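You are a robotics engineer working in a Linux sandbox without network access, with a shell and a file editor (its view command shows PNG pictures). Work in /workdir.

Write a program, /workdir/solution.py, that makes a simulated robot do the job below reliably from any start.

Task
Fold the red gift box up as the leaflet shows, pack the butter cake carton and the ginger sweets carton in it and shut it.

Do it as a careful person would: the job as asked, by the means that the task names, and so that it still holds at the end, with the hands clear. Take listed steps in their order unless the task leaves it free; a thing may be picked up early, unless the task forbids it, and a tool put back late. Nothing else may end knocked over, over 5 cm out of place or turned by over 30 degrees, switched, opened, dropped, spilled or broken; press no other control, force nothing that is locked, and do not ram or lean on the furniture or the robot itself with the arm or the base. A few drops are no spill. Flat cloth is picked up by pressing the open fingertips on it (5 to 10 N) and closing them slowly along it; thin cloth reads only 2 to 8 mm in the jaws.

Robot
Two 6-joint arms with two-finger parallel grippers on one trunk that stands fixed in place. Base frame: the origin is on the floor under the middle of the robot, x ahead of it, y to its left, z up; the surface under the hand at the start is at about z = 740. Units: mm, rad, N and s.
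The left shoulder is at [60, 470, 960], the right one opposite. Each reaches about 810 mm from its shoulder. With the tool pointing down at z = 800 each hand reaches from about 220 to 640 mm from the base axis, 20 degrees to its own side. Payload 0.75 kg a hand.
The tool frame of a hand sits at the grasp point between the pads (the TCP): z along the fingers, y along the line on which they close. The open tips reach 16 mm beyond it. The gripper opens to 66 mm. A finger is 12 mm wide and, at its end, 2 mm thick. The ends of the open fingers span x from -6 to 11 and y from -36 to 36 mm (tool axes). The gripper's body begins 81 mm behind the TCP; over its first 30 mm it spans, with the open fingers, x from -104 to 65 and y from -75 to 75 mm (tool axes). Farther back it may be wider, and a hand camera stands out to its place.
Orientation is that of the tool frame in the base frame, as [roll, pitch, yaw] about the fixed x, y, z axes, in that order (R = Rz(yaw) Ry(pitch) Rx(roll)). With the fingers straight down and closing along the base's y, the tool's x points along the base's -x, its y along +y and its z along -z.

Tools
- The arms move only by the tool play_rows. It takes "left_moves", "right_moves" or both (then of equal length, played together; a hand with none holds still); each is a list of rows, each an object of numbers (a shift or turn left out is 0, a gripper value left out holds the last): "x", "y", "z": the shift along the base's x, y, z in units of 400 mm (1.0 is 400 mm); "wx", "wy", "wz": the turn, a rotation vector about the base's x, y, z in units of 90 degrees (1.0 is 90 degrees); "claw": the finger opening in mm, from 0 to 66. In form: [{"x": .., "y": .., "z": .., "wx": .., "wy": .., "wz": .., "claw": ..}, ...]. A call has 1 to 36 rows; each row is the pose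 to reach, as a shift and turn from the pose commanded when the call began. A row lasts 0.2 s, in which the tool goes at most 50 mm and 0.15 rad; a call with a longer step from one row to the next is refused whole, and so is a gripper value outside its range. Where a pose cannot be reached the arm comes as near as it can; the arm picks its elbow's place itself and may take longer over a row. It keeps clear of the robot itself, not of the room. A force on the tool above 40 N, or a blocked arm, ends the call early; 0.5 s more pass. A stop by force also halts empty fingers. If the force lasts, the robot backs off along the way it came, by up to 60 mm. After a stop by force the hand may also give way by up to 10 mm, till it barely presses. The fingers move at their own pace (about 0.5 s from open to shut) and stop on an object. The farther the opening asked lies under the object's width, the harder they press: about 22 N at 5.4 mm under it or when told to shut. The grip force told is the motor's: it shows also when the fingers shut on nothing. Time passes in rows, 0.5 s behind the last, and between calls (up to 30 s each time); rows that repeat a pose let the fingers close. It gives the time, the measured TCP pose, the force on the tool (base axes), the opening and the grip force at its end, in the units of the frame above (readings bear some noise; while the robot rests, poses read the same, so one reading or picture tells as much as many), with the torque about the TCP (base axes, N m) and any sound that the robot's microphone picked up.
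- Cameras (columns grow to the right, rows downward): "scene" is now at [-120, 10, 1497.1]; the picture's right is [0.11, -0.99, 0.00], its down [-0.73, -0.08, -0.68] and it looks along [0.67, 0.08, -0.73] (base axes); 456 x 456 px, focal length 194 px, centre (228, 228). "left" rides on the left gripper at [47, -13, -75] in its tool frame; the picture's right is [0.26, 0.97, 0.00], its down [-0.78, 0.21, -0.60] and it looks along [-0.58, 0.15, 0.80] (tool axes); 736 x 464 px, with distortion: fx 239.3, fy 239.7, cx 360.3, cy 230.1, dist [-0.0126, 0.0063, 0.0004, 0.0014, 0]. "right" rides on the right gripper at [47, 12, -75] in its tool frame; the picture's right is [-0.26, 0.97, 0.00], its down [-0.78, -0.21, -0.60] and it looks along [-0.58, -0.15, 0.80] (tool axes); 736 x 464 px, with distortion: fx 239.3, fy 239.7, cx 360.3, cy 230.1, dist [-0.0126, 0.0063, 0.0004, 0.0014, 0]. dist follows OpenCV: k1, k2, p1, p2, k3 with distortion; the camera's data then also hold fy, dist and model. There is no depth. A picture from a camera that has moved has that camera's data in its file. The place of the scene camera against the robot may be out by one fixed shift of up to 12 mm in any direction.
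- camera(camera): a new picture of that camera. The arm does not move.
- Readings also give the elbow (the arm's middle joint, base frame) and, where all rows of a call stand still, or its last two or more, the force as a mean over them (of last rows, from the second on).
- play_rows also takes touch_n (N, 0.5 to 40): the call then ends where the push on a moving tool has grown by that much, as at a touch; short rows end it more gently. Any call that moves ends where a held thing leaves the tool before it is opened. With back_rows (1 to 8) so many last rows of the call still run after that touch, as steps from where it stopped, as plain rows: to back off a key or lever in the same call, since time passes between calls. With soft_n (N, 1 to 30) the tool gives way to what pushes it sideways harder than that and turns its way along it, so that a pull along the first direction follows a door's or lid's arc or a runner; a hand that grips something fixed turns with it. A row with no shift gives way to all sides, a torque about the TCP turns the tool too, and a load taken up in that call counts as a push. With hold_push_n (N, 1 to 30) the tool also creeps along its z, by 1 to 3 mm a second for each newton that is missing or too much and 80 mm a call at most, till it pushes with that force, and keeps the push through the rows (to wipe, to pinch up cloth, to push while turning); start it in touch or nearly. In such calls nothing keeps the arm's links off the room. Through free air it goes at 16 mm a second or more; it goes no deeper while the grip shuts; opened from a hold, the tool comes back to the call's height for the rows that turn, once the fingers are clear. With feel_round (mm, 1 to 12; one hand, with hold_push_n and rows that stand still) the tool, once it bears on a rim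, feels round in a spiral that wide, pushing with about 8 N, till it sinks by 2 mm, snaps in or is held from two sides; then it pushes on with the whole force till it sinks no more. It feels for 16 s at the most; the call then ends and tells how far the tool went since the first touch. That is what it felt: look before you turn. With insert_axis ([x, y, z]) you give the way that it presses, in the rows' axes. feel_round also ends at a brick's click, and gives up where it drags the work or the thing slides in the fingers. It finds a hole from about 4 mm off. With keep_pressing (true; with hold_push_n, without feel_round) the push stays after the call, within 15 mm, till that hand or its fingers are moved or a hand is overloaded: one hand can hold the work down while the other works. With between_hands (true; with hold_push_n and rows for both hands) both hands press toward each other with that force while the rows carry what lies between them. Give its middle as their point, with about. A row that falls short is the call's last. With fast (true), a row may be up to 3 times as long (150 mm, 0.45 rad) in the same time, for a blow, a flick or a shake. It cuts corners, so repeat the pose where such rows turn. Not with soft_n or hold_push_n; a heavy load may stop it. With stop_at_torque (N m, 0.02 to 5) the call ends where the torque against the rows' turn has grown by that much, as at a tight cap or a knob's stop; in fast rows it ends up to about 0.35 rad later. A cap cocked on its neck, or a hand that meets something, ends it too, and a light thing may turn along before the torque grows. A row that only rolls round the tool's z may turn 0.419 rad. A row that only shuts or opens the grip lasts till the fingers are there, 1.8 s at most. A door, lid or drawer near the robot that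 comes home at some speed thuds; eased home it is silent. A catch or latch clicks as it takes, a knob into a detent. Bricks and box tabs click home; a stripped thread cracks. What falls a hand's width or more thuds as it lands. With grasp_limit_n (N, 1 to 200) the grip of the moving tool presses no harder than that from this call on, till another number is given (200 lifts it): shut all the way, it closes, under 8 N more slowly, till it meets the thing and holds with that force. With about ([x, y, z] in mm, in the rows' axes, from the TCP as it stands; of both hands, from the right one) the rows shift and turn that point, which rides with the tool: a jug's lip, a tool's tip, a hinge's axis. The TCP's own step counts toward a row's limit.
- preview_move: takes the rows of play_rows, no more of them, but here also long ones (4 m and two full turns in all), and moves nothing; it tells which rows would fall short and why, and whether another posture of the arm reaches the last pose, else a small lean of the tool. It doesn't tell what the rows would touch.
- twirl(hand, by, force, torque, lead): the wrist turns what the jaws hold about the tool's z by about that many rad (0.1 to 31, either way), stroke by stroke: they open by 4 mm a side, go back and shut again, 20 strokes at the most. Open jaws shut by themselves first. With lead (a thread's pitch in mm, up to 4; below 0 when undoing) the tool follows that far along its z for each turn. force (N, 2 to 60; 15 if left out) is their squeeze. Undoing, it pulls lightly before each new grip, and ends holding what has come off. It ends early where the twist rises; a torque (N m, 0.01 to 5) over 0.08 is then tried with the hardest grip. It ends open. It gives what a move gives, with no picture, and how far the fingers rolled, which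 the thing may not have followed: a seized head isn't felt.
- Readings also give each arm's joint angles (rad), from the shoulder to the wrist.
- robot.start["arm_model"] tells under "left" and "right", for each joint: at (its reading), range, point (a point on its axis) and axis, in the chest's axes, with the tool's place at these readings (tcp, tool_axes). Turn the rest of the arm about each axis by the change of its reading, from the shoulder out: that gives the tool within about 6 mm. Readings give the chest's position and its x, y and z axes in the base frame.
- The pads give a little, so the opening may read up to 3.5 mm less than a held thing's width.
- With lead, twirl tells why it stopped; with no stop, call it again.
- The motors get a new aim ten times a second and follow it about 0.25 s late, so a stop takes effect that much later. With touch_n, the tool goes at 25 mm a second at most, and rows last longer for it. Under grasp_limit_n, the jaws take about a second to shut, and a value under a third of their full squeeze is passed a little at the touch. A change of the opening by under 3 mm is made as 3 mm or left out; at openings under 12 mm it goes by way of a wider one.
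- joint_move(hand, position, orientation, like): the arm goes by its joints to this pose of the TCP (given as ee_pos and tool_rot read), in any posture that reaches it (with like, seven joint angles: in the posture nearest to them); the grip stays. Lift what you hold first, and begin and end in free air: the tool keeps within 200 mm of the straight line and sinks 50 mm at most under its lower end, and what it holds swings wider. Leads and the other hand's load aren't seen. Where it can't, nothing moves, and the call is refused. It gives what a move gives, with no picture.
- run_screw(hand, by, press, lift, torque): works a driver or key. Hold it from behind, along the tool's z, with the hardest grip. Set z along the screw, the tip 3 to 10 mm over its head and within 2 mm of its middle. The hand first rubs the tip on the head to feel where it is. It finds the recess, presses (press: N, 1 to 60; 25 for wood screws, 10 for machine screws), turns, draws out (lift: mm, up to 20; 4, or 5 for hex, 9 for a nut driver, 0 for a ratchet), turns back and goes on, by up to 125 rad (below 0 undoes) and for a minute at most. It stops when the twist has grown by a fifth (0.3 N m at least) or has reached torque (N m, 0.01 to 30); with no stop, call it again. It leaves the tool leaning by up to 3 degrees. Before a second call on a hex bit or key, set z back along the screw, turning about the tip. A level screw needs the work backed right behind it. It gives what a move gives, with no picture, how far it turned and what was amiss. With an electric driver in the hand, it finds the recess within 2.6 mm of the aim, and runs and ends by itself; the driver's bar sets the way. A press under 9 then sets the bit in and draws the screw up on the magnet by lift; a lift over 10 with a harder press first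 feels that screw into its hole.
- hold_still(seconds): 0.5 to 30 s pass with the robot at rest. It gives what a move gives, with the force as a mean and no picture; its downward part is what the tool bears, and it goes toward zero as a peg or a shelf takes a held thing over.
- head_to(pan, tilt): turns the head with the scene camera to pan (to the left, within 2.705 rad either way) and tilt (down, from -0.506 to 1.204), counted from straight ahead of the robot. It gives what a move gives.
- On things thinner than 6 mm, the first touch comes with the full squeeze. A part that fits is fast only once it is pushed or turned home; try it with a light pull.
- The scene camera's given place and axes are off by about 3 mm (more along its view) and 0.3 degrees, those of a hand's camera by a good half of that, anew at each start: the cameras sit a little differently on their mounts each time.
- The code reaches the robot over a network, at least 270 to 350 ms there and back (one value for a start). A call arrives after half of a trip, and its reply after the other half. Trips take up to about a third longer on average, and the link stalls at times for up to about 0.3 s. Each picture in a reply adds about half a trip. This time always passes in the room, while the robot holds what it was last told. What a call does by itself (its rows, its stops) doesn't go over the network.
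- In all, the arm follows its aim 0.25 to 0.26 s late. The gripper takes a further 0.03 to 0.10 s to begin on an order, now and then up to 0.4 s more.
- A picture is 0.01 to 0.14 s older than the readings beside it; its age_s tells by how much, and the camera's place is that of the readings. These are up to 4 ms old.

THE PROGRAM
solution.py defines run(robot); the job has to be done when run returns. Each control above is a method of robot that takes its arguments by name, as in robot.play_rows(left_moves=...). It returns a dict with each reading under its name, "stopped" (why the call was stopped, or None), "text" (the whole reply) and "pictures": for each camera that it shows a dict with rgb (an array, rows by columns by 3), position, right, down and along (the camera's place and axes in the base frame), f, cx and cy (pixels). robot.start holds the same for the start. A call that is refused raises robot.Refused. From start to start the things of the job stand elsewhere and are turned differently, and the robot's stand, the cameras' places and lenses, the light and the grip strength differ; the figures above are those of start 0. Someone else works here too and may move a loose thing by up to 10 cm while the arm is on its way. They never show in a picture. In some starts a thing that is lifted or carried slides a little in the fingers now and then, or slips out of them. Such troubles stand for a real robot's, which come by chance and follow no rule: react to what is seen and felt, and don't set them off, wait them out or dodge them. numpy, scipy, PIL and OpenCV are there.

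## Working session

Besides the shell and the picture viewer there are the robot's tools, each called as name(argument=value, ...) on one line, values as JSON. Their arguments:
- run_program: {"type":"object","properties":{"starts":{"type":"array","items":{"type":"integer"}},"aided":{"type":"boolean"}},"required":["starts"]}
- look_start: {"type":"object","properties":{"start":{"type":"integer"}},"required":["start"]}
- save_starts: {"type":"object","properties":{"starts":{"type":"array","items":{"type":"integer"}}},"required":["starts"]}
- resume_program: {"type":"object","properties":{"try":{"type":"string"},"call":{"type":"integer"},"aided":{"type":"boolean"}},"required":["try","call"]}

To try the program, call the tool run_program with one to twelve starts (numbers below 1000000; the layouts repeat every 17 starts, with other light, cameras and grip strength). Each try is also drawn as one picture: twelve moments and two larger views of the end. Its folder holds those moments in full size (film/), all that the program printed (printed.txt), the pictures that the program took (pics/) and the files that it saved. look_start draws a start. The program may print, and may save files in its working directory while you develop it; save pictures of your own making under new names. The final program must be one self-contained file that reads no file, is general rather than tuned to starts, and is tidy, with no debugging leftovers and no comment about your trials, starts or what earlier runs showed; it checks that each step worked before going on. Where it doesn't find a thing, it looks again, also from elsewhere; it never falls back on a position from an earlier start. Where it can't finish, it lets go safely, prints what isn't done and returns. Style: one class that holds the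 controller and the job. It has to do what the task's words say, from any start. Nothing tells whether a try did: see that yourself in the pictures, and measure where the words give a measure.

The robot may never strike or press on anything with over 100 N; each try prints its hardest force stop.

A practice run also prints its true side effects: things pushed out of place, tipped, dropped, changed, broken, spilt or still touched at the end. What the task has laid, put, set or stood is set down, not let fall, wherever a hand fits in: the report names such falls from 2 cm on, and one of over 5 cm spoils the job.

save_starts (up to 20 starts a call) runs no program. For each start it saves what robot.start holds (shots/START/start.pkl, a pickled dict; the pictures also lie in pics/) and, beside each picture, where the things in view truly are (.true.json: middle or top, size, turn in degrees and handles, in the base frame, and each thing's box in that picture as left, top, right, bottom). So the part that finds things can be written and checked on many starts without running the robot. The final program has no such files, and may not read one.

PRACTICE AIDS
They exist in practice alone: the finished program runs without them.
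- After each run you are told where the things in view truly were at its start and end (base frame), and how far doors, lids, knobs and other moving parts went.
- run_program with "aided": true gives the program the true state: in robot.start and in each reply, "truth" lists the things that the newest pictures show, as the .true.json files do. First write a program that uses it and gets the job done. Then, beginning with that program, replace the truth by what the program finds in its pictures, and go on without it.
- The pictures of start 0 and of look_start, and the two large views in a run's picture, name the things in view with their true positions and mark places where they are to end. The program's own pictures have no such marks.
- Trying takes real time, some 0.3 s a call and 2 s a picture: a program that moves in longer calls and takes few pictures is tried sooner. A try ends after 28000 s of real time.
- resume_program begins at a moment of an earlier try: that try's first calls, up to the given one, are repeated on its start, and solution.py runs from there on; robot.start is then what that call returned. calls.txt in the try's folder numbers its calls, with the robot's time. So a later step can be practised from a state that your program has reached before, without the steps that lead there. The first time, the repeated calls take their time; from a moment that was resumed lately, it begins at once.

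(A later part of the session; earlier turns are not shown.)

run_program(starts=[400,401,402,403,404,405,406,407,408,409,410,411], aided=true)

```text
start 400: the program ran to its end; ended at 1032 s after 542 calls; force stops 0; side effects: none; picture: runs/083_start400/film.png
truly, at the start (base frame, mm): red gift box middle [332.0, 75.0, 741.0], turned -63.0 degrees; butter cake carton middle [365.0, 372.0, 750.0], turned -27.0 degrees; red gift box inside top [336.0, 76.0, 743.0], turned -63.0 degrees; ginger sweets carton middle [412.0, -259.0, 749.0], turned 118.0 degrees; red gift box right outer wall middle [388.0, -37.0, 741.0], turned to -0.0 degrees (shut 90.0, open 0.0); red gift box right front ear middle [307.0, -67.0, 741.0], turned to -0.0 degrees (shut 90.0, open 0.0); red gift box right wall top middle [404.0, -68.0, 741.0], turned to 0.0 degrees (shut 90.0, open 0.0); red gift box right inner wall middle [419.0, -99.0, 741.0], turned to 0.0 degrees (shut 90.0, open 0.0); red gift box left back ear middle [358.0, 216.0, 741.0], turned to 0.0 degrees (shut 90.0, open 0.0); red gift box right back ear middle [461.0, 11.0, 741.0], turned to 0.0 degrees (shut 90.0, open 0.0); red gift box front wall middle [254.0, 35.0, 741.0], turned to 0.0 degrees (shut 90.0, open 0.0); red gift box left outer wall middle [276.0, 186.0, 741.0], turned to -0.0 degrees (shut 90.0, open 0.0); red gift box left lid wing middle [441.0, 247.0, 741.0], turned to 0.0 degrees (shut 90.0, open 0.0); red gift box left wall top middle [261.0, 217.0, 741.0], turned to 0.0 degrees (shut 90.0, open 0.0); red gift box back wall middle [411.0, 114.0, 741.0], turned to -0.0 degrees (shut 90.0, open 0.0); red gift box left inner wall middle [245.0, 248.0, 741.0], turned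 to 0.0 degrees (shut 90.0, open 0.0)
truly, at the end (base frame, mm): red gift box left wall top middle [368.0, 98.0, 804.0], turned to 93.6 degrees (shut 90.0, open 0.0); red gift box right wall top middle [374.0, -82.0, 804.0], turned to 93.0 degrees (shut 90.0, open 0.0); red gift box left outer wall middle [368.0, 101.0, 773.0], turned to 89.6 degrees (shut 90.0, open 0.0); red gift box left inner wall middle [368.0, 94.0, 773.0], turned to 85.7 degrees (shut 90.0, open 0.0); red gift box left lid wing middle [370.0, 89.0, 779.0], turned to 91.4 degrees (shut 90.0, open 0.0); red gift box right outer wall middle [374.0, -86.0, 773.0], turned to 89.6 degrees (shut 90.0, open 0.0); red gift box right inner wall middle [374.0, -78.0, 773.0], turned to 86.3 degrees (shut 90.0, open 0.0); red gift box right lid wing middle [375.0, -73.0, 779.0], turned to 93.8 degrees (shut 90.0, open 0.0); red gift box lid middle [372.0, 8.0, 802.0], turned to 91.5 degrees (shut 90.0, open 0.0); red gift box back wall middle [427.0, 10.0, 773.0], turned to 90.9 degrees (shut 90.0, open 0.0); red gift box front wall middle [314.0, 6.0, 773.0], turned to 89.3 degrees (shut 90.0, open 0.0); green toddler t-shirt middle [400.0, 619.0, 762.0], its own corners (two of the hem, then the upper outer ends) [[445.0, 564.0, 756.0], [414.0, 566.0, 741.0], [429.0, 623.0, 741.0], [296.0, 566.0, 741.0]], the middle of its top edge [384.0, 654.0, 744.0], 23% lying open
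truly, parts that move: red gift box right outer wall turns from 90 (shut) to 0 (open) degrees: -0 at the start, -0 to 91.7 on the way, 89.6 at the end; red gift box right front ear turns from 90 (shut) to 0 (open) degrees: -0 at the start, -7.8 to 172 on the way, 89.5 at the end; red gift box right wall top turns from 90 (shut) to 0 (open) degrees: 0 at the start, 0 to 98.2 on the way, 93 at the end; red gift box right inner wall turns from 90 (shut) to 0 (open) degrees: 0 at the start, -0.1 to 109.4 on the way, 86.3 at the end; red gift box left back ear turns from 90 (shut) to 0 (open) degrees: 0 at the start, -23.5 to 171.9 on the way, 89.9 at the end; red gift box right back ear turns from 90 (shut) to 0 (open) degrees: 0 at the start, -7.5 to 159.8 on the way, 90 at the end; red gift box front wall turns from 90 (shut) to 0 (open) degrees: 0 at the start, 0 to 142.1 on the way, 89.3 at the end; red gift box left outer wall turns from 90 (shut) to 0 (open) degrees: -0 at the start, -0 to 92.1 on the way, 89.6 at the end
The box is folded, packed and shut.

start 401: the program ran to its end; ended at 1086 s after 551 calls; force stops 0; side effects: none; picture: runs/083_start401/film.png
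truly, at the start (base frame, mm): red gift box middle [341.0, 92.0, 741.0], turned -59.0 degrees; butter cake carton middle [382.0, 403.0, 750.0], turned -149.0 degrees; red gift box inside top [345.0, 94.0, 743.0], turned -59.0 degrees; ginger sweets carton middle [348.0, -205.0, 749.0], turned 47.0 degrees; red gift box right front ear middle [327.0, -51.0, 741.0], turned to -0.0 degrees (shut 90.0, open 0.0); red gift box right outer wall middle [406.0, -15.0, 741.0], turned to -0.0 degrees (shut 90.0, open 0.0); red gift box right wall top middle [424.0, -44.0, 741.0], turned to 0.0 degrees (shut 90.0, open 0.0); red gift box right inner wall middle [442.0, -74.0, 741.0], turned to 0.0 degrees (shut 90.0, open 0.0); red gift box front wall middle [266.0, 47.0, 741.0], turned to 0.0 degrees (shut 90.0, open 0.0); red gift box right back ear middle [475.0, 39.0, 741.0], turned to 0.0 degrees (shut 90.0, open 0.0); red gift box left back ear middle [356.0, 236.0, 741.0], turned to 0.0 degrees (shut 90.0, open 0.0); red gift box back wall middle [417.0, 138.0, 741.0], turned to -0.0 degrees (shut 90.0, open 0.0); red gift box left wall top middle [258.0, 229.0, 741.0], turned to 0.0 degrees (shut 90.0, open 0.0); red gift box left outer wall middle [277.0, 199.0, 741.0], turned to -0.0 degrees (shut 90.0, open 0.0); red gift box left inner wall middle [241.0, 258.0, 741.0], turned to 0.0 degrees (shut 90.0, open 0.0); red gift box left lid wing middle [436.0, 273.0, 741.0], turned to 0.0 degrees (shut 90.0, open 0.0)
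truly, at the end (base frame, mm): red gift box left wall top middle [358.0, 86.0, 804.0], turned to 93.1 degrees (shut 90.0, open 0.0); red gift box right wall top middle [374.0, -94.0, 804.0], turned to 93.1 degrees (shut 90.0, open 0.0); red gift box left outer wall middle [358.0, 90.0, 773.0], turned to 89.6 degrees (shut 90.0, open 0.0); red gift box right outer wall middle [374.0, -97.0, 773.0], turned to 89.6 degrees (shut 90.0, open 0.0); red gift box left inner wall middle [358.0, 82.0, 773.0], turned to 86.3 degrees (shut 90.0, open 0.0); red gift box left lid wing middle [360.0, 77.0, 779.0], turned to 93.2 degrees (shut 90.0, open 0.0); red gift box right inner wall middle [373.0, -90.0, 773.0], turned to 86.2 degrees (shut 90.0, open 0.0); red gift box right lid wing middle [374.0, -84.0, 779.0], turned to 92.5 degrees (shut 90.0, open 0.0); red gift box lid middle [366.0, -4.0, 802.0], turned to 91.4 degrees (shut 90.0, open 0.0); red gift box back wall middle [422.0, 1.0, 773.0], turned to 91.0 degrees (shut 90.0, open 0.0); red gift box front wall middle [309.0, -9.0, 773.0], turned to 89.3 degrees (shut 90.0, open 0.0); gift box leaflet middle [739.0, 136.0, 873.0], turned -88.0 degrees; green toddler t-shirt middle [350.0, 669.0, 762.0], its own corners (two of the hem, then the upper outer ends) [[395.0, 614.0, 756.0], [364.0, 616.0, 741.0], [379.0, 673.0, 741.0], [246.0, 616.0, 741.0]], the middle of its top edge [334.0, 704.0, 744.0], 23% lying open
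truly, parts that move: red gift box right front ear turns from 90 (shut) to 0 (open) degrees: -0 at the start, -6.5 to 172 on the way, 89.5 at the end; red gift box right outer wall turns from 90 (shut) to 0 (open) degrees: -0 at the start, -0 to 94.2 on the way, 89.6 at the end; red gift box right wall top turns from 90 (shut) to 0 (open) degrees: 0 at the start, 0 to 98.3 on the way, 93.1 at the end; red gift box right inner wall turns from 90 (shut) to 0 (open) degrees: 0 at the start, -0.1 to 106.8 on the way, 86.2 at the end; red gift box front wall turns from 90 (shut) to 0 (open) degrees: 0 at the start, 0 to 141 on the way, 89.3 at the end; red gift box right back ear turns from 90 (shut) to 0 (open) degrees: 0 at the start, -6.6 to 165.5 on the way, 90 at the end; red gift box left back ear turns from 90 (shut) to 0 (open) degrees: 0 at the start, -22.3 to 168.9 on the way, 90 at the end; red gift box back wall turns from 90 (shut) to 0 (open) degrees: -0 at the start, -0 to 140.7 on the way, 91 at the end
The box is folded, packed and shut.

start 402: the program ran to its end; ended at 1081 s after 570 calls; force stops 0; side effects: none; picture: runs/083_start402/film.png
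truly, at the start (base frame, mm): red gift box middle [329.0, 129.0, 741.0], turned -79.0 degrees; butter cake carton middle [376.0, 364.0, 750.0], turned -45.0 degrees; red gift box inside top [333.0, 130.0, 743.0], turned -79.0 degrees; ginger sweets carton middle [375.0, -202.0, 749.0], turned 49.0 degrees; red gift box right front ear middle [266.0, 0.0, 741.0], turned to -0.0 degrees (shut 90.0, open 0.0); red gift box right wall top middle [360.0, -28.0, 741.0], turned to 0.0 degrees (shut 90.0, open 0.0); red gift box right outer wall middle [353.0, 7.0, 741.0], turned to -0.0 degrees (shut 90.0, open 0.0); red gift box right inner wall middle [366.0, -61.0, 741.0], turned to 0.0 degrees (shut 90.0, open 0.0); red gift box left back ear middle [393.0, 259.0, 741.0], turned to 0.0 degrees (shut 90.0, open 0.0); red gift box left lid wing middle [481.0, 266.0, 741.0], turned to 0.0 degrees (shut 90.0, open 0.0); red gift box front wall middle [243.0, 112.0, 741.0], turned to 0.0 degrees (shut 90.0, open 0.0); red gift box left wall top middle [299.0, 286.0, 741.0], turned to 0.0 degrees (shut 90.0, open 0.0); red gift box left inner wall middle [292.0, 320.0, 741.0], turned to 0.0 degrees (shut 90.0, open 0.0); red gift box left outer wall middle [306.0, 252.0, 741.0], turned to -0.0 degrees (shut 90.0, open 0.0); red gift box right back ear middle [436.0, 33.0, 741.0], turned to 0.0 degrees (shut 90.0, open 0.0); red gift box back wall middle [416.0, 146.0, 741.0], turned to -0.0 degrees (shut 90.0, open 0.0)
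truly, at the end (base frame, mm): red gift box left wall top middle [358.0, 93.0, 804.0], turned to 93.3 degrees (shut 90.0, open 0.0); red gift box right wall top middle [365.0, -88.0, 804.0], turned to 93.0 degrees (shut 90.0, open 0.0); red gift box left outer wall middle [358.0, 96.0, 773.0], turned to 89.6 degrees (shut 90.0, open 0.0); red gift box right outer wall middle [365.0, -91.0, 773.0], turned to 89.6 degrees (shut 90.0, open 0.0); red gift box left inner wall middle [358.0, 89.0, 773.0], turned to 86.0 degrees (shut 90.0, open 0.0); red gift box left lid wing middle [360.0, 83.0, 779.0], turned to 93.0 degrees (shut 90.0, open 0.0); red gift box right inner wall middle [365.0, -84.0, 773.0], turned to 86.4 degrees (shut 90.0, open 0.0); red gift box right lid wing middle [366.0, -79.0, 779.0], turned to 92.0 degrees (shut 90.0, open 0.0); red gift box lid middle [362.0, 3.0, 802.0], turned to 91.5 degrees (shut 90.0, open 0.0); red gift box back wall middle [417.0, 5.0, 773.0], turned to 90.9 degrees (shut 90.0, open 0.0); red gift box front wall middle [305.0, 0.0, 773.0], turned to 89.4 degrees (shut 90.0, open 0.0); green toddler t-shirt middle [349.0, 670.0, 762.0], its own corners (two of the hem, then the upper outer ends) [[395.0, 614.0, 756.0], [363.0, 617.0, 741.0], [378.0, 673.0, 741.0], [246.0, 616.0, 741.0]], the middle of its top edge [334.0, 704.0, 744.0], 23% lying open; gift box leaflet middle [723.0, 78.0, 873.0], turned -101.0 degrees
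truly, parts that move: red gift box right front ear turns from 90 (shut) to 0 (open) degrees: -0 at the start, -7.5 to 172 on the way, 89.5 at the end; red gift box right wall top turns from 90 (shut) to 0 (open) degrees: 0 at the start, 0 to 98.5 on the way, 93 at the end; red gift box right outer wall turns from 90 (shut) to 0 (open) degrees: -0 at the start, -0 to 91.5 on the way, 89.6 at the end; red gift box right inner wall turns from 90 (shut) to 0 (open) degrees: 0 at the start, -0.1 to 110.6 on the way, 86.4 at the end; red gift box left back ear turns from 90 (shut) to 0 (open) degrees: 0 at the start, -23.2 to 172 on the way, 90.4 at the end; red gift box left lid wing turns from 90 (shut) to 0 (open) degrees: 0 at the start, 0 to 172 on the way, 93 at the end; red gift box front wall turns from 90 (shut) to 0 (open) degrees: 0 at the start, 0 to 141.9 on the way, 89.4 at the end; red gift box left wall top turns from 90 (shut) to 0 (open) degrees: 0 at the start, 0 to 94.9 on the way, 93.3 at the end
The box is folded, packed and shut.

start 403: the program ran to its end; ended at 1023 s after 555 calls; force stops 1, the hardest at 43 N; side effects: none; picture: runs/083_start403/film.png
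truly, at the start (base frame, mm): red gift box middle [302.0, 42.0, 741.0], turned -99.0 degrees; butter cake carton middle [319.0, 368.0, 750.0], turned 47.0 degrees; red gift box inside top [306.0, 41.0, 743.0], turned -99.0 degrees; ginger sweets carton middle [351.0, -249.0, 749.0], turned -1.0 degrees; red gift box right back ear middle [370.0, -85.0, 741.0], turned to 0.0 degrees (shut 90.0, open 0.0); red gift box right outer wall middle [283.0, -82.0, 741.0], turned to -0.0 degrees (shut 90.0, open 0.0); red gift box right wall top middle [277.0, -116.0, 741.0], turned to 0.0 degrees (shut 90.0, open 0.0); red gift box right inner wall middle [272.0, -150.0, 741.0], turned to 0.0 degrees (shut 90.0, open 0.0); red gift box right lid wing middle [458.0, -89.0, 741.0], turned to 0.0 degrees (shut 90.0, open 0.0); red gift box back wall middle [389.0, 28.0, 741.0], turned to -0.0 degrees (shut 90.0, open 0.0); red gift box left inner wall middle [331.0, 234.0, 741.0], turned to 0.0 degrees (shut 90.0, open 0.0); red gift box left wall top middle [326.0, 200.0, 741.0], turned to 0.0 degrees (shut 90.0, open 0.0); red gift box left outer wall middle [321.0, 165.0, 741.0], turned to -0.0 degrees (shut 90.0, open 0.0); red gift box left back ear middle [405.0, 142.0, 741.0], turned to 0.0 degrees (shut 90.0, open 0.0); red gift box lid middle [474.0, 15.0, 741.0], turned to -0.0 degrees (shut 90.0, open 0.0); red gift box left front ear middle [233.0, 168.0, 741.0], turned to -0.0 degrees (shut 90.0, open 0.0)
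truly, at the end (base frame, mm): red gift box left wall top middle [367.0, 87.0, 804.0], turned to 93.3 degrees (shut 90.0, open 0.0); red gift box right wall top middle [385.0, -92.0, 804.0], turned to 93.4 degrees (shut 90.0, open 0.0); red gift box left outer wall middle [367.0, 91.0, 773.0], turned to 89.6 degrees (shut 90.0, open 0.0); red gift box right outer wall middle [386.0, -95.0, 773.0], turned to 89.6 degrees (shut 90.0, open 0.0); red gift box left inner wall middle [368.0, 84.0, 773.0], turned to 86.0 degrees (shut 90.0, open 0.0); red gift box left lid wing middle [369.0, 78.0, 779.0], turned to 92.0 degrees (shut 90.0, open 0.0); red gift box right inner wall middle [385.0, -88.0, 773.0], turned to 86.0 degrees (shut 90.0, open 0.0); red gift box right lid wing middle [386.0, -83.0, 779.0], turned to 91.4 degrees (shut 90.0, open 0.0); red gift box lid middle [377.0, -2.0, 802.0], turned to 91.5 degrees (shut 90.0, open 0.0); red gift box back wall middle [432.0, 3.0, 773.0], turned to 90.9 degrees (shut 90.0, open 0.0); red gift box front wall middle [320.0, -8.0, 773.0], turned to 89.3 degrees (shut 90.0, open 0.0); gift box leaflet middle [707.0, 175.0, 873.0], turned -88.0 degrees; green toddler t-shirt middle [349.0, 620.0, 762.0], its own corners (two of the hem, then the upper outer ends) [[395.0, 564.0, 756.0], [363.0, 567.0, 741.0], [378.0, 623.0, 741.0], [246.0, 566.0, 741.0]], the middle of its top edge [334.0, 654.0, 744.0], 23% lying open
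truly, parts that move: red gift box right back ear turns from 90 (shut) to 0 (open) degrees: 0 at the start, -8.1 to 165.4 on the way, 90 at the end; red gift box right outer wall turns from 90 (shut) to 0 (open) degrees: -0 at the start, -0 to 95 on the way, 89.6 at the end; red gift box right wall top turns from 90 (shut) to 0 (open) degrees: 0 at the start, 0 to 99.3 on the way, 93.4 at the end; red gift box right inner wall turns from 90 (shut) to 0 (open) degrees: 0 at the start, -0.1 to 109.9 on the way, 86 at the end; red gift box right lid wing turns from 90 (shut) to 0 (open) degrees: 0 at the start, -7.5 to 172 on the way, 91.4 at the end; red gift box back wall turns from 90 (shut) to 0 (open) degrees: -0 at the start, -0 to 142 on the way, 90.9 at the end; red gift box left inner wall turns from 90 (shut) to 0 (open) degrees: 0 at the start, 0 to 109.7 on the way, 86 at the end; red gift box left wall top turns from 90 (shut) to 0 (open) degrees: 0 at the start, 0 to 99.3 on the way, 93.3 at the end
Could not lay the flat box square: stopped in row 4 (left hand): the force on the tool passed its limit at 43 N (the readings are from after the stop); the commanded pose is now the measured one
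The box is folded, packed and shut.

start 404: the program ran to its end; ended at 1017 s after 536 calls; force stops 0; side effects: none; picture: runs/083_start404/film.png
truly, at the start (base frame, mm): red gift box middle [343.0, -113.0, 741.0], turned -90.0 degrees; butter cake carton middle [332.0, 299.0, 750.0], turned 35.0 degrees; red gift box inside top [347.0, -113.0, 743.0], turned -90.0 degrees; ginger sweets carton middle [343.0, -403.0, 749.0], turned 156.0 degrees; red gift box right outer wall middle [343.0, -238.0, 741.0], turned to -0.0 degrees (shut 90.0, open 0.0); red gift box right wall top middle [344.0, -273.0, 741.0], turned to 0.0 degrees (shut 90.0, open 0.0); red gift box right inner wall middle [344.0, -307.0, 741.0], turned to 0.0 degrees (shut 90.0, open 0.0); red gift box right back ear middle [430.0, -228.0, 741.0], turned to 0.0 degrees (shut 90.0, open 0.0); red gift box right front ear middle [257.0, -229.0, 741.0], turned to -0.0 degrees (shut 90.0, open 0.0); red gift box left front ear middle [255.0, 1.0, 741.0], turned to -0.0 degrees (shut 90.0, open 0.0); red gift box left wall top middle [342.0, 47.0, 741.0], turned to 0.0 degrees (shut 90.0, open 0.0); red gift box left inner wall middle [342.0, 81.0, 741.0], turned to 0.0 degrees (shut 90.0, open 0.0); red gift box left outer wall middle [342.0, 12.0, 741.0], turned to -0.0 degrees (shut 90.0, open 0.0); red gift box back wall middle [431.0, -113.0, 741.0], turned to -0.0 degrees (shut 90.0, open 0.0); red gift box front wall middle [255.0, -114.0, 741.0], turned to 0.0 degrees (shut 90.0, open 0.0); red gift box right lid wing middle [518.0, -218.0, 741.0], turned to 0.0 degrees (shut 90.0, open 0.0)
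truly, at the end (base frame, mm): red gift box left wall top middle [357.0, 93.0, 804.0], turned to 93.5 degrees (shut 90.0, open 0.0); red gift box right wall top middle [374.0, -86.0, 804.0], turned to 93.0 degrees (shut 90.0, open 0.0); red gift box left outer wall middle [357.0, 96.0, 773.0], turned to 89.6 degrees (shut 90.0, open 0.0); red gift box right outer wall middle [374.0, -90.0, 773.0], turned to 89.6 degrees (shut 90.0, open 0.0); red gift box left inner wall middle [357.0, 89.0, 773.0], turned to 85.8 degrees (shut 90.0, open 0.0); red gift box left lid wing middle [359.0, 84.0, 779.0], turned to 93.2 degrees (shut 90.0, open 0.0); red gift box right inner wall middle [373.0, -83.0, 773.0], turned to 86.4 degrees (shut 90.0, open 0.0); red gift box right lid wing middle [374.0, -78.0, 779.0], turned to 91.6 degrees (shut 90.0, open 0.0); green toddler t-shirt middle [350.0, 519.0, 762.0], its own corners (two of the hem, then the upper outer ends) [[395.0, 464.0, 756.0], [363.0, 466.0, 741.0], [378.0, 523.0, 741.0], [246.0, 466.0, 741.0]], the middle of its top edge [334.0, 554.0, 744.0], 23% lying open; red gift box lid middle [366.0, 3.0, 802.0], turned to 91.2 degrees (shut 90.0, open 0.0); red gift box back wall middle [421.0, 9.0, 773.0], turned to 91.2 degrees (shut 90.0, open 0.0); red gift box front wall middle [309.0, -2.0, 773.0], turned to 89.2 degrees (shut 90.0, open 0.0)
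truly, parts that move: red gift box right outer wall turns from 90 (shut) to 0 (open) degrees: -0 at the start, -0 to 91.5 on the way, 89.6 at the end; red gift box right wall top turns from 90 (shut) to 0 (open) degrees: 0 at the start, 0 to 98.9 on the way, 93 at the end; red gift box right inner wall turns from 90 (shut) to 0 (open) degrees: 0 at the start, -0.1 to 110.8 on the way, 86.4 at the end; red gift box right back ear turns from 90 (shut) to 0 (open) degrees: 0 at the start, -7.4 to 161.9 on the way, 90 at the end; red gift box right front ear turns from 90 (shut) to 0 (open) degrees: -0 at the start, -7.9 to 172 on the way, 89.5 at the end; red gift box left front ear turns from 90 (shut) to 0 (open) degrees: -0 at the start, -22.9 to 172 on the way, 89.5 at the end; red gift box left wall top turns from 90 (shut) to 0 (open) degrees: 0 at the start, 0 to 98.7 on the way, 93.5 at the end; red gift box left inner wall turns from 90 (shut) to 0 (open) degrees: 0 at the start, 0 to 108.2 on the way, 85.8 at the end
The box is folded, packed and shut.

start 405: the program ran to its end; ended at 1121 s after 582 calls; force stops 0; side effects: none; picture: runs/083_start405/film.png
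truly, at the start (base frame, mm): red gift box middle [326.0, -22.0, 741.0], turned -64.0 degrees; butter cake carton middle [391.0, 305.0, 750.0], turned 162.0 degrees; red gift box inside top [329.0, -20.0, 743.0], turned -64.0 degrees; ginger sweets carton middle [339.0, -379.0, 749.0], turned 154.0 degrees; red gift box right front ear middle [299.0, -163.0, 741.0], turned to -0.0 degrees (shut 90.0, open 0.0); red gift box right outer wall middle [381.0, -134.0, 741.0], turned to -0.0 degrees (shut 90.0, open 0.0); red gift box right wall top middle [397.0, -165.0, 741.0], turned to 0.0 degrees (shut 90.0, open 0.0); red gift box right inner wall middle [412.0, -196.0, 741.0], turned to 0.0 degrees (shut 90.0, open 0.0); red gift box front wall middle [247.0, -61.0, 741.0], turned to 0.0 degrees (shut 90.0, open 0.0); red gift box left wall top middle [255.0, 122.0, 741.0], turned to 0.0 degrees (shut 90.0, open 0.0); red gift box left outer wall middle [270.0, 90.0, 741.0], turned to -0.0 degrees (shut 90.0, open 0.0); red gift box left inner wall middle [240.0, 152.0, 741.0], turned to 0.0 degrees (shut 90.0, open 0.0); red gift box right back ear middle [454.0, -86.0, 741.0], turned to 0.0 degrees (shut 90.0, open 0.0); red gift box left back ear middle [352.0, 120.0, 741.0], turned to 0.0 degrees (shut 90.0, open 0.0); red gift box left front ear middle [197.0, 43.0, 741.0], turned to -0.0 degrees (shut 90.0, open 0.0); red gift box back wall middle [405.0, 18.0, 741.0], turned to -0.0 degrees (shut 90.0, open 0.0)
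truly, at the end (base frame, mm): red gift box right wall top middle [370.0, -92.0, 804.0], turned to 93.0 degrees (shut 90.0, open 0.0); red gift box left wall top middle [359.0, 88.0, 804.0], turned to 93.6 degrees (shut 90.0, open 0.0); red gift box right outer wall middle [370.0, -95.0, 773.0], turned to 89.6 degrees (shut 90.0, open 0.0); red gift box left outer wall middle [359.0, 92.0, 773.0], turned to 89.6 degrees (shut 90.0, open 0.0); red gift box right inner wall middle [369.0, -88.0, 773.0], turned to 86.4 degrees (shut 90.0, open 0.0); red gift box right lid wing middle [370.0, -83.0, 779.0], turned to 92.2 degrees (shut 90.0, open 0.0); red gift box left inner wall middle [359.0, 84.0, 773.0], turned to 85.7 degrees (shut 90.0, open 0.0); red gift box left lid wing middle [361.0, 79.0, 779.0], turned to 92.7 degrees (shut 90.0, open 0.0); green toddler t-shirt middle [350.0, 519.0, 762.0], its own corners (two of the hem, then the upper outer ends) [[395.0, 464.0, 756.0], [363.0, 466.0, 741.0], [378.0, 523.0, 741.0], [246.0, 466.0, 741.0]], the middle of its top edge [334.0, 554.0, 744.0], 23% lying open; red gift box lid middle [365.0, -2.0, 802.0], turned to 91.5 degrees (shut 90.0, open 0.0); red gift box back wall middle [420.0, 2.0, 773.0], turned to 90.9 degrees (shut 90.0, open 0.0); red gift box front wall middle [307.0, -5.0, 773.0], turned to 89.3 degrees (shut 90.0, open 0.0); gift box leaflet middle [714.0, -117.0, 873.0], turned -93.0 degrees
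truly, parts that move: red gift box right front ear turns from 90 (shut) to 0 (open) degrees: -0 at the start, -6.6 to 172 on the way, 89.5 at the end; red gift box right outer wall turns from 90 (shut) to 0 (open) degrees: -0 at the start, -0.1 to 92.3 on the way, 89.6 at the end; red gift box right wall top turns from 90 (shut) to 0 (open) degrees: 0 at the start, 0 to 98.4 on the way, 93 at the end; red gift box right inner wall turns from 90 (shut) to 0 (open) degrees: 0 at the start, -0.1 to 110.1 on the way, 86.4 at the end; red gift box front wall turns from 90 (shut) to 0 (open) degrees: 0 at the start, 0 to 141.1 on the way, 89.3 at the end; red gift box left wall top turns from 90 (shut) to 0 (open) degrees: 0 at the start, 0 to 98.4 on the way, 93.6 at the end; red gift box left outer wall turns from 90 (shut) to 0 (open) degrees: -0 at the start, -0 to 91.4 on the way, 89.6 at the end; red gift box left inner wall turns from 90 (shut) to 0 (open) degrees: 0 at the start, 0 to 110.5 on the way, 85.7 at the end
Could not pack the ginger sweets carton: stopped in row 12 (right hand): the held thing left the tool; the commanded pose is now the measured one
The box is folded, packed and shut.

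start 406: the program ran to its end; ended at 1101 s after 560 calls; force stops 0; side effects: none; picture: runs/083_start406/film.png
truly, at the start (base frame, mm): red gift box middle [379.0, -38.0, 741.0], turned -114.0 degrees; butter cake carton middle [383.0, 286.0, 750.0], turned 1.0 degrees; red gift box inside top [383.0, -40.0, 743.0], turned -114.0 degrees; ginger sweets carton middle [417.0, -279.0, 749.0], turned 87.0 degrees; red gift box right back ear middle [412.0, -178.0, 741.0], turned to 0.0 degrees (shut 90.0, open 0.0); red gift box right outer wall middle [328.0, -152.0, 741.0], turned to -0.0 degrees (shut 90.0, open 0.0); red gift box left front ear middle [347.0, 102.0, 741.0], turned to -0.0 degrees (shut 90.0, open 0.0); red gift box right wall top middle [314.0, -184.0, 741.0], turned to 0.0 degrees (shut 90.0, open 0.0); red gift box right inner wall middle [300.0, -215.0, 741.0], turned to 0.0 degrees (shut 90.0, open 0.0); red gift box left outer wall middle [430.0, 76.0, 741.0], turned to -0.0 degrees (shut 90.0, open 0.0); red gift box left wall top middle [444.0, 108.0, 741.0], turned to 0.0 degrees (shut 90.0, open 0.0); red gift box right lid wing middle [496.0, -205.0, 741.0], turned to 0.0 degrees (shut 90.0, open 0.0); red gift box left inner wall middle [458.0, 139.0, 741.0], turned to 0.0 degrees (shut 90.0, open 0.0); red gift box back wall middle [460.0, -74.0, 741.0], turned to -0.0 degrees (shut 90.0, open 0.0); red gift box right front ear middle [253.0, -108.0, 741.0], turned to -0.0 degrees (shut 90.0, open 0.0); red gift box front wall middle [299.0, -2.0, 741.0], turned to 0.0 degrees (shut 90.0, open 0.0)
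truly, at the end (base frame, mm): red gift box left wall top middle [370.0, 90.0, 804.0], turned to 93.6 degrees (shut 90.0, open 0.0); red gift box right wall top middle [370.0, -90.0, 804.0], turned to 93.0 degrees (shut 90.0, open 0.0); red gift box left outer wall middle [370.0, 94.0, 773.0], turned to 89.6 degrees (shut 90.0, open 0.0); red gift box left inner wall middle [370.0, 87.0, 773.0], turned to 85.7 degrees (shut 90.0, open 0.0); red gift box left lid wing middle [372.0, 81.0, 779.0], turned to 92.1 degrees (shut 90.0, open 0.0); red gift box right outer wall middle [370.0, -93.0, 773.0], turned to 89.6 degrees (shut 90.0, open 0.0); red gift box right inner wall middle [370.0, -86.0, 773.0], turned to 86.4 degrees (shut 90.0, open 0.0); red gift box right lid wing middle [371.0, -81.0, 779.0], turned to 92.3 degrees (shut 90.0, open 0.0); green toddler t-shirt middle [400.0, 569.0, 762.0], its own corners (two of the hem, then the upper outer ends) [[445.0, 514.0, 756.0], [414.0, 516.0, 741.0], [428.0, 573.0, 741.0], [296.0, 516.0, 741.0]], the middle of its top edge [384.0, 604.0, 744.0], 23% lying open; red gift box lid middle [371.0, 0.0, 802.0], turned to 91.4 degrees (shut 90.0, open 0.0); red gift box back wall middle [426.0, 0.0, 773.0], turned to 91.0 degrees (shut 90.0, open 0.0); red gift box front wall middle [313.0, 0.0, 773.0], turned to 89.3 degrees (shut 90.0, open 0.0)
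truly, parts that move: red gift box right back ear turns from 90 (shut) to 0 (open) degrees: 0 at the start, -7.1 to 160.8 on the way, 90 at the end; red gift box right outer wall turns from 90 (shut) to 0 (open) degrees: -0 at the start, -0 to 91.2 on the way, 89.6 at the end; red gift box left front ear turns from 90 (shut) to 0 (open) degrees: -0 at the start, -23 to 172 on the way, 89.5 at the end; red gift box right wall top turns from 90 (shut) to 0 (open) degrees: 0 at the start, 0 to 98.2 on the way, 93 at the end; red gift box right inner wall turns from 90 (shut) to 0 (open) degrees: 0 at the start, -0.1 to 109.3 on the way, 86.4 at the end; red gift box left outer wall turns from 90 (shut) to 0 (open) degrees: -0 at the start, -0 to 92.3 on the way, 89.6 at the end; red gift box left wall top turns from 90 (shut) to 0 (open) degrees: 0 at the start, 0 to 97.4 on the way, 93.6 at the end; red gift box right lid wing turns from 90 (shut) to 0 (open) degrees: 0 at the start, -5.6 to 172 on the way, 92.3 at the end
The box is folded, packed and shut.

start 407: the program ran to its end; ended at 1076 s after 543 calls; force stops 0; side effects: none; picture: runs/083_start407/film.png
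truly, at the start (base frame, mm): red gift box middle [428.0, -146.0, 741.0], turned -126.0 degrees; butter cake carton middle [467.0, 191.0, 750.0], turned -68.0 degrees; red gift box inside top [431.0, -148.0, 743.0], turned -126.0 degrees; ginger sweets carton middle [487.0, -438.0, 749.0], turned -63.0 degrees; red gift box right inner wall middle [313.0, -302.0, 741.0], turned to 0.0 degrees (shut 90.0, open 0.0); red gift box right wall top middle [333.0, -275.0, 741.0], turned to 0.0 degrees (shut 90.0, open 0.0); red gift box right outer wall middle [354.0, -247.0, 741.0], turned to -0.0 degrees (shut 90.0, open 0.0); red gift box right back ear middle [430.0, -290.0, 741.0], turned to 0.0 degrees (shut 90.0, open 0.0); red gift box right front ear middle [290.0, -187.0, 741.0], turned to -0.0 degrees (shut 90.0, open 0.0); red gift box left front ear middle [426.0, -2.0, 741.0], turned to -0.0 degrees (shut 90.0, open 0.0); red gift box right lid wing middle [507.0, -334.0, 741.0], turned to 0.0 degrees (shut 90.0, open 0.0); red gift box front wall middle [357.0, -94.0, 741.0], turned to 0.0 degrees (shut 90.0, open 0.0); red gift box back wall middle [499.0, -198.0, 741.0], turned to -0.0 degrees (shut 90.0, open 0.0); red gift box left outer wall middle [502.0, -45.0, 741.0], turned to -0.0 degrees (shut 90.0, open 0.0); red gift box left wall top middle [523.0, -17.0, 741.0], turned to 0.0 degrees (shut 90.0, open 0.0); red gift box left inner wall middle [543.0, 11.0, 741.0], turned to 0.0 degrees (shut 90.0, open 0.0)
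truly, at the end (base frame, mm): red gift box left wall top middle [362.0, 91.0, 804.0], turned to 93.7 degrees (shut 90.0, open 0.0); red gift box right wall top middle [367.0, -90.0, 804.0], turned to 93.0 degrees (shut 90.0, open 0.0); green toddler t-shirt middle [449.0, 470.0, 762.0], its own corners (two of the hem, then the upper outer ends) [[495.0, 414.0, 756.0], [463.0, 417.0, 741.0], [478.0, 473.0, 741.0], [346.0, 416.0, 741.0]], the middle of its top edge [434.0, 504.0, 744.0], 23% lying open; red gift box left outer wall middle [362.0, 94.0, 773.0], turned to 89.6 degrees (shut 90.0, open 0.0); red gift box left inner wall middle [362.0, 87.0, 773.0], turned to 85.7 degrees (shut 90.0, open 0.0); red gift box left lid wing middle [364.0, 82.0, 779.0], turned to 92.4 degrees (shut 90.0, open 0.0); red gift box right outer wall middle [367.0, -93.0, 773.0], turned to 89.6 degrees (shut 90.0, open 0.0); red gift box right inner wall middle [367.0, -86.0, 773.0], turned to 86.3 degrees (shut 90.0, open 0.0); red gift box right lid wing middle [368.0, -81.0, 779.0], turned to 91.7 degrees (shut 90.0, open 0.0); red gift box lid middle [365.0, 1.0, 802.0], turned to 91.5 degrees (shut 90.0, open 0.0); red gift box back wall middle [420.0, 2.0, 773.0], turned to 90.9 degrees (shut 90.0, open 0.0); red gift box front wall middle [308.0, -1.0, 773.0], turned to 89.3 degrees (shut 90.0, open 0.0)
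truly, parts that move: red gift box right inner wall turns from 90 (shut) to 0 (open) degrees: 0 at the start, 0 to 110 on the way, 86.3 at the end; red gift box right wall top turns from 90 (shut) to 0 (open) degrees: 0 at the start, 0 to 98.1 on the way, 93 at the end; red gift box right outer wall turns from 90 (shut) to 0 (open) degrees: -0 at the start, -0.2 to 92 on the way, 89.6 at the end; red gift box right back ear turns from 90 (shut) to 0 (open) degrees: 0 at the start, -7.9 to 162.7 on the way, 90 at the end; red gift box right front ear turns from 90 (shut) to 0 (open) degrees: -0 at the start, -7.8 to 172 on the way, 89.5 at the end; red gift box left front ear turns from 90 (shut) to 0 (open) degrees: -0 at the start, -23 to 172 on the way, 89.5 at the end; red gift box right lid wing turns from 90 (shut) to 0 (open) degrees: 0 at the start, -7.4 to 172 on the way, 91.7 at the end; red gift box front wall turns from 90 (shut) to 0 (open) degrees: 0 at the start, 0 to 142.1 on the way, 89.3 at the end
The box is folded, packed and shut.

start 408: the program ran to its end; ended at 1025 s after 544 calls; force stops 0; side effects: none; picture: runs/083_start408/film.png
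truly, at the start (base frame, mm): red gift box middle [357.0, -31.0, 741.0], turned -112.0 degrees; butter cake carton middle [430.0, 350.0, 750.0], turned -140.0 degrees; red gift box inside top [361.0, -33.0, 743.0], turned -112.0 degrees; ginger sweets carton middle [431.0, -326.0, 749.0], turned 28.0 degrees; red gift box left front ear middle [319.0, 108.0, 741.0], turned to -0.0 degrees (shut 90.0, open 0.0); red gift box left outer wall middle [403.0, 85.0, 741.0], turned to -0.0 degrees (shut 90.0, open 0.0); red gift box left wall top middle [416.0, 118.0, 741.0], turned to 0.0 degrees (shut 90.0, open 0.0); red gift box left inner wall middle [428.0, 149.0, 741.0], turned to 0.0 degrees (shut 90.0, open 0.0); red gift box right outer wall middle [311.0, -147.0, 741.0], turned to -0.0 degrees (shut 90.0, open 0.0); red gift box front wall middle [275.0, 1.0, 741.0], turned to 0.0 degrees (shut 90.0, open 0.0); red gift box right wall top middle [298.0, -180.0, 741.0], turned to 0.0 degrees (shut 90.0, open 0.0); red gift box right inner wall middle [285.0, -212.0, 741.0], turned to 0.0 degrees (shut 90.0, open 0.0); red gift box right back ear middle [395.0, -170.0, 741.0], turned to 0.0 degrees (shut 90.0, open 0.0); red gift box left back ear middle [480.0, 44.0, 741.0], turned to 0.0 degrees (shut 90.0, open 0.0); red gift box right front ear middle [234.0, -106.0, 741.0], turned to -0.0 degrees (shut 90.0, open 0.0); red gift box back wall middle [439.0, -64.0, 741.0], turned to -0.0 degrees (shut 90.0, open 0.0)
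truly, at the end (base frame, mm): red gift box left wall top middle [367.0, 88.0, 804.0], turned to 93.4 degrees (shut 90.0, open 0.0); red gift box right wall top middle [369.0, -92.0, 804.0], turned to 93.0 degrees (shut 90.0, open 0.0); red gift box left outer wall middle [367.0, 92.0, 773.0], turned to 89.6 degrees (shut 90.0, open 0.0); red gift box right outer wall middle [369.0, -95.0, 773.0], turned to 89.6 degrees (shut 90.0, open 0.0); red gift box left inner wall middle [367.0, 85.0, 773.0], turned to 86.0 degrees (shut 90.0, open 0.0); red gift box left lid wing middle [368.0, 79.0, 779.0], turned to 92.1 degrees (shut 90.0, open 0.0); red gift box right inner wall middle [369.0, -88.0, 773.0], turned to 86.3 degrees (shut 90.0, open 0.0); red gift box right lid wing middle [370.0, -83.0, 779.0], turned to 91.6 degrees (shut 90.0, open 0.0); red gift box lid middle [369.0, -2.0, 802.0], turned to 91.5 degrees (shut 90.0, open 0.0); green toddler t-shirt middle [400.0, 569.0, 762.0], its own corners (two of the hem, then the upper outer ends) [[445.0, 514.0, 756.0], [414.0, 516.0, 741.0], [428.0, 573.0, 741.0], [296.0, 516.0, 741.0]], the middle of its top edge [384.0, 604.0, 744.0], 23% lying open; red gift box back wall middle [424.0, -1.0, 773.0], turned to 91.0 degrees (shut 90.0, open 0.0); red gift box front wall middle [311.0, -2.0, 773.0], turned to 89.3 degrees (shut 90.0, open 0.0)
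truly, parts that move: red gift box left front ear turns from 90 (shut) to 0 (open) degrees: -0 at the start, -22.9 to 172 on the way, 89.5 at the end; red gift box left outer wall turns from 90 (shut) to 0 (open) degrees: -0 at the start, -0 to 92.4 on the way, 89.6 at the end; red gift box left wall top turns from 90 (shut) to 0 (open) degrees: 0 at the start, 0 to 98 on the way, 93.4 at the end; red gift box left inner wall turns from 90 (shut) to 0 (open) degrees: 0 at the start, 0 to 110.2 on the way, 86 at the end; red gift box right outer wall turns from 90 (shut) to 0 (open) degrees: -0 at the start, -0.1 to 91.7 on the way, 89.6 at the end; red gift box front wall turns from 90 (shut) to 0 (open) degrees: 0 at the start, 0 to 142.5 on the way, 89.3 at the end; red gift box right wall top turns from 90 (shut) to 0 (open) degrees: 0 at the start, 0 to 98.3 on the way, 93 at the end; red gift box right inner wall turns from 90 (shut) to 0 (open) degrees: 0 at the start, -0.1 to 109.9 on the way, 86.3 at the end
The box is folded, packed and shut.

start 409: the program ran to its end; ended at 1130 s after 580 calls; force stops 0; side effects: none; picture: runs/083_start409/film.png
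truly, at the start (base frame, mm): red gift box middle [352.0, 19.0, 741.0], turned -60.0 degrees; butter cake carton middle [434.0, 337.0, 750.0], turned -26.0 degrees; red gift box inside top [355.0, 21.0, 743.0], turned -60.0 degrees; ginger sweets carton middle [429.0, -320.0, 749.0], turned 123.0 degrees; red gift box right front ear middle [335.0, -124.0, 741.0], turned to -0.0 degrees (shut 90.0, open 0.0); red gift box right outer wall middle [415.0, -89.0, 741.0], turned to -0.0 degrees (shut 90.0, open 0.0); red gift box right wall top middle [432.0, -119.0, 741.0], turned to 0.0 degrees (shut 90.0, open 0.0); red gift box front wall middle [276.0, -25.0, 741.0], turned to 0.0 degrees (shut 90.0, open 0.0); red gift box right inner wall middle [450.0, -148.0, 741.0], turned to 0.0 degrees (shut 90.0, open 0.0); red gift box left wall top middle [271.0, 157.0, 741.0], turned to 0.0 degrees (shut 90.0, open 0.0); red gift box left outer wall middle [289.0, 127.0, 741.0], turned to -0.0 degrees (shut 90.0, open 0.0); red gift box left inner wall middle [254.0, 187.0, 741.0], turned to 0.0 degrees (shut 90.0, open 0.0); red gift box left back ear middle [369.0, 162.0, 741.0], turned to 0.0 degrees (shut 90.0, open 0.0); red gift box right back ear middle [485.0, -36.0, 741.0], turned to 0.0 degrees (shut 90.0, open 0.0); red gift box left front ear middle [219.0, 75.0, 741.0], turned to -0.0 degrees (shut 90.0, open 0.0); red gift box back wall middle [428.0, 64.0, 741.0], turned to -0.0 degrees (shut 90.0, open 0.0)
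truly, at the end (base frame, mm): red gift box right wall top middle [370.0, -90.0, 804.0], turned to 93.0 degrees (shut 90.0, open 0.0); red gift box left wall top middle [360.0, 90.0, 804.0], turned to 93.7 degrees (shut 90.0, open 0.0); red gift box left outer wall middle [360.0, 93.0, 773.0], turned to 89.6 degrees (shut 90.0, open 0.0); red gift box right outer wall middle [370.0, -94.0, 773.0], turned to 89.6 degrees (shut 90.0, open 0.0); red gift box left inner wall middle [360.0, 86.0, 773.0], turned to 85.7 degrees (shut 90.0, open 0.0); red gift box right inner wall middle [370.0, -87.0, 773.0], turned to 86.3 degrees (shut 90.0, open 0.0); red gift box left lid wing middle [362.0, 81.0, 779.0], turned to 92.2 degrees (shut 90.0, open 0.0); red gift box right lid wing middle [371.0, -81.0, 779.0], turned to 91.9 degrees (shut 90.0, open 0.0); green toddler t-shirt middle [399.0, 570.0, 762.0], its own corners (two of the hem, then the upper outer ends) [[445.0, 514.0, 756.0], [413.0, 517.0, 741.0], [428.0, 573.0, 741.0], [296.0, 516.0, 741.0]], the middle of its top edge [384.0, 604.0, 744.0], 23% lying open; red gift box lid middle [366.0, 0.0, 802.0], turned to 91.4 degrees (shut 90.0, open 0.0); red gift box back wall middle [421.0, 3.0, 773.0], turned to 91.0 degrees (shut 90.0, open 0.0); red gift box front wall middle [308.0, -3.0, 773.0], turned to 89.3 degrees (shut 90.0, open 0.0)
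truly, parts that move: red gift box right front ear turns from 90 (shut) to 0 (open) degrees: -0 at the start, -7.2 to 172 on the way, 89.5 at the end; red gift box right outer wall turns from 90 (shut) to 0 (open) degrees: -0 at the start, -0 to 91.3 on the way, 89.6 at the end; red gift box right wall top turns from 90 (shut) to 0 (open) degrees: 0 at the start, 0 to 98.9 on the way, 93 at the end; red gift box front wall turns from 90 (shut) to 0 (open) degrees: 0 at the start, 0 to 141.5 on the way, 89.3 at the end; red gift box right inner wall turns from 90 (shut) to 0 (open) degrees: 0 at the start, -0.1 to 105.5 on the way, 86.3 at the end; red gift box left wall top turns from 90 (shut) to 0 (open) degrees: 0 at the start, 0 to 98.1 on the way, 93.7 at the end; red gift box left outer wall turns from 90 (shut) to 0 (open) degrees: -0 at the start, -0 to 92.8 on the way, 89.6 at the end; red gift box left inner wall turns from 90 (shut) to 0 (open) degrees: 0 at the start, 0 to 108.6 on the way, 85.7 at the end
Could not get the ginger sweets carton out of the way: the ginger sweets carton has been moved
The box is folded, packed and shut.

start 410: the program ran to its end; ended at 1055 s after 557 calls; force stops 0; side effects: none; picture: runs/083_start410/film.png
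truly, at the start (base frame, mm): red gift box middle [328.0, -98.0, 741.0], turned -78.0 degrees; butter cake carton middle [383.0, 240.0, 750.0], turned -178.0 degrees; red gift box inside top [332.0, -97.0, 743.0], turned -78.0 degrees; ginger sweets carton middle [348.0, -381.0, 749.0], turned 39.0 degrees; red gift box right outer wall middle [355.0, -221.0, 741.0], turned to -0.0 degrees (shut 90.0, open 0.0); red gift box right wall top middle [362.0, -255.0, 741.0], turned to 0.0 degrees (shut 90.0, open 0.0); red gift box right inner wall middle [369.0, -288.0, 741.0], turned to 0.0 degrees (shut 90.0, open 0.0); red gift box right front ear middle [268.0, -229.0, 741.0], turned to -0.0 degrees (shut 90.0, open 0.0); red gift box right back ear middle [437.0, -192.0, 741.0], turned to 0.0 degrees (shut 90.0, open 0.0); red gift box front wall middle [242.0, -117.0, 741.0], turned to 0.0 degrees (shut 90.0, open 0.0); red gift box back wall middle [414.0, -80.0, 741.0], turned to -0.0 degrees (shut 90.0, open 0.0); red gift box right lid wing middle [521.0, -164.0, 741.0], turned to 0.0 degrees (shut 90.0, open 0.0); red gift box left wall top middle [295.0, 58.0, 741.0], turned to 0.0 degrees (shut 90.0, open 0.0); red gift box left inner wall middle [287.0, 91.0, 741.0], turned to 0.0 degrees (shut 90.0, open 0.0); red gift box left outer wall middle [302.0, 24.0, 741.0], turned to -0.0 degrees (shut 90.0, open 0.0); red gift box left front ear middle [219.0, -4.0, 741.0], turned to -0.0 degrees (shut 90.0, open 0.0)
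truly, at the end (base frame, mm): red gift box right wall top middle [376.0, -93.0, 804.0], turned to 93.0 degrees (shut 90.0, open 0.0); red gift box left wall top middle [364.0, 87.0, 804.0], turned to 93.5 degrees (shut 90.0, open 0.0); red gift box right outer wall middle [376.0, -96.0, 773.0], turned to 89.6 degrees (shut 90.0, open 0.0); red gift box left outer wall middle [364.0, 91.0, 773.0], turned to 89.6 degrees (shut 90.0, open 0.0); red gift box right inner wall middle [375.0, -89.0, 773.0], turned to 86.3 degrees (shut 90.0, open 0.0); red gift box right lid wing middle [376.0, -84.0, 779.0], turned to 92.1 degrees (shut 90.0, open 0.0); red gift box left inner wall middle [364.0, 83.0, 773.0], turned to 85.8 degrees (shut 90.0, open 0.0); red gift box left lid wing middle [366.0, 78.0, 779.0], turned to 92.7 degrees (shut 90.0, open 0.0); green toddler t-shirt middle [350.0, 519.0, 762.0], its own corners (two of the hem, then the upper outer ends) [[395.0, 464.0, 756.0], [363.0, 466.0, 741.0], [378.0, 523.0, 741.0], [246.0, 466.0, 741.0]], the middle of its top edge [334.0, 554.0, 744.0], 23% lying open; red gift box lid middle [370.0, -3.0, 802.0], turned to 91.5 degrees (shut 90.0, open 0.0); red gift box back wall middle [426.0, 1.0, 773.0], turned to 90.9 degrees (shut 90.0, open 0.0); red gift box front wall middle [313.0, -6.0, 773.0], turned to 89.4 degrees (shut 90.0, open 0.0)
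truly, parts that move: red gift box right outer wall turns from 90 (shut) to 0 (open) degrees: -0 at the start, -0 to 92.2 on the way, 89.6 at the end; red gift box right wall top turns from 90 (shut) to 0 (open) degrees: 0 at the start, 0 to 98.2 on the way, 93 at the end; red gift box right inner wall turns from 90 (shut) to 0 (open) degrees: 0 at the start, -0.1 to 107.1 on the way, 86.3 at the end; red gift box right front ear turns from 90 (shut) to 0 (open) degrees: -0 at the start, -6.6 to 172 on the way, 89.5 at the end; red gift box right back ear turns from 90 (shut) to 0 (open) degrees: 0 at the start, -7.1 to 163 on the way, 90 at the end; red gift box front wall turns from 90 (shut) to 0 (open) degrees: 0 at the start, 0 to 141 on the way, 89.4 at the end; red gift box back wall turns from 90 (shut) to 0 (open) degrees: -0 at the start, -0 to 141.1 on the way, 90.9 at the end; red gift box right lid wing turns from 90 (shut) to 0 (open) degrees: 0 at the start, -7.4 to 172 on the way, 92.1 at the end
The box is folded, packed and shut.

start 411: the program ran to its end; ended at 1073 s after 552 calls; force stops 0; side effects: none; picture: runs/083_start411/film.png
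truly, at the start (base frame, mm): red gift box middle [325.0, 187.0, 741.0], turned -97.0 degrees; butter cake carton middle [429.0, 436.0, 750.0], turned -25.0 degrees; red gift box inside top [329.0, 186.0, 743.0], turned -97.0 degrees; ginger sweets carton middle [364.0, -265.0, 749.0], turned -22.0 degrees; red gift box left inner wall middle [350.0, 379.0, 741.0], turned to 0.0 degrees (shut 90.0, open 0.0); red gift box left wall top middle [346.0, 345.0, 741.0], turned to 0.0 degrees (shut 90.0, open 0.0); red gift box left outer wall middle [341.0, 311.0, 741.0], turned to -0.0 degrees (shut 90.0, open 0.0); red gift box left back ear middle [426.0, 290.0, 741.0], turned to 0.0 degrees (shut 90.0, open 0.0); red gift box left front ear middle [254.0, 312.0, 741.0], turned to -0.0 degrees (shut 90.0, open 0.0); green toddler t-shirt middle [399.0, 670.0, 762.0], its own corners (two of the hem, then the upper outer ends) [[445.0, 614.0, 756.0], [413.0, 617.0, 741.0], [428.0, 673.0, 741.0], [296.0, 616.0, 741.0]], the middle of its top edge [384.0, 704.0, 744.0], 23% lying open; red gift box right inner wall middle [300.0, -6.0, 741.0], turned to 0.0 degrees (shut 90.0, open 0.0); red gift box right wall top middle [304.0, 28.0, 741.0], turned to 0.0 degrees (shut 90.0, open 0.0); red gift box left lid wing middle [512.0, 268.0, 741.0], turned to 0.0 degrees (shut 90.0, open 0.0); red gift box right outer wall middle [309.0, 63.0, 741.0], turned to -0.0 degrees (shut 90.0, open 0.0); red gift box right front ear middle [224.0, 84.0, 741.0], turned to -0.0 degrees (shut 90.0, open 0.0); red gift box right back ear middle [396.0, 62.0, 741.0], turned to 0.0 degrees (shut 90.0, open 0.0)
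truly, at the end (base frame, mm): red gift box left wall top middle [366.0, 100.0, 804.0], turned to 93.7 degrees (shut 90.0, open 0.0); red gift box right wall top middle [378.0, -80.0, 804.0], turned to 93.0 degrees (shut 90.0, open 0.0); red gift box left outer wall middle [365.0, 103.0, 773.0], turned to 89.6 degrees (shut 90.0, open 0.0); red gift box left inner wall middle [366.0, 96.0, 773.0], turned to 85.7 degrees (shut 90.0, open 0.0); red gift box left lid wing middle [368.0, 91.0, 779.0], turned to 92.4 degrees (shut 90.0, open 0.0); red gift box right outer wall middle [378.0, -83.0, 773.0], turned to 89.6 degrees (shut 90.0, open 0.0); red gift box right inner wall middle [378.0, -76.0, 773.0], turned to 86.4 degrees (shut 90.0, open 0.0); red gift box right lid wing middle [378.0, -71.0, 779.0], turned to 92.1 degrees (shut 90.0, open 0.0); red gift box lid middle [372.0, 10.0, 802.0], turned to 91.5 degrees (shut 90.0, open 0.0); red gift box back wall middle [428.0, 14.0, 773.0], turned to 90.9 degrees (shut 90.0, open 0.0); red gift box front wall middle [315.0, 6.0, 773.0], turned to 89.3 degrees (shut 90.0, open 0.0); green toddler t-shirt middle [399.0, 670.0, 762.0], its own corners (two of the hem, then the upper outer ends) [[445.0, 614.0, 756.0], [413.0, 617.0, 741.0], [428.0, 673.0, 741.0], [296.0, 616.0, 741.0]], the middle of its top edge [384.0, 704.0, 744.0], 23% lying open
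truly, parts that move: red gift box left inner wall turns from 90 (shut) to 0 (open) degrees: 0 at the start, 0 to 109.5 on the way, 85.7 at the end; red gift box left wall top turns from 90 (shut) to 0 (open) degrees: 0 at the start, 0 to 98.2 on the way, 93.7 at the end; red gift box left outer wall turns from 90 (shut) to 0 (open) degrees: -0 at the start, -0 to 92.2 on the way, 89.6 at the end; red gift box left back ear turns from 90 (shut) to 0 (open) degrees: 0 at the start, -22.3 to 171.4 on the way, 89.9 at the end; red gift box left front ear turns from 90 (shut) to 0 (open) degrees: -0 at the start, -22.4 to 172 on the way, 89.5 at the end; red gift box right inner wall turns from 90 (shut) to 0 (open) degrees: 0 at the start, -0.1 to 110 on the way, 86.4 at the end; red gift box right wall top turns from 90 (shut) to 0 (open) degrees: 0 at the start, -0.2 to 98.3 on the way, 93 at the end; red gift box left lid wing turns from 90 (shut) to 0 (open) degrees: 0 at the start, 0 to 172 on the way, 92.4 at the end
The box is folded, packed and shut.
```

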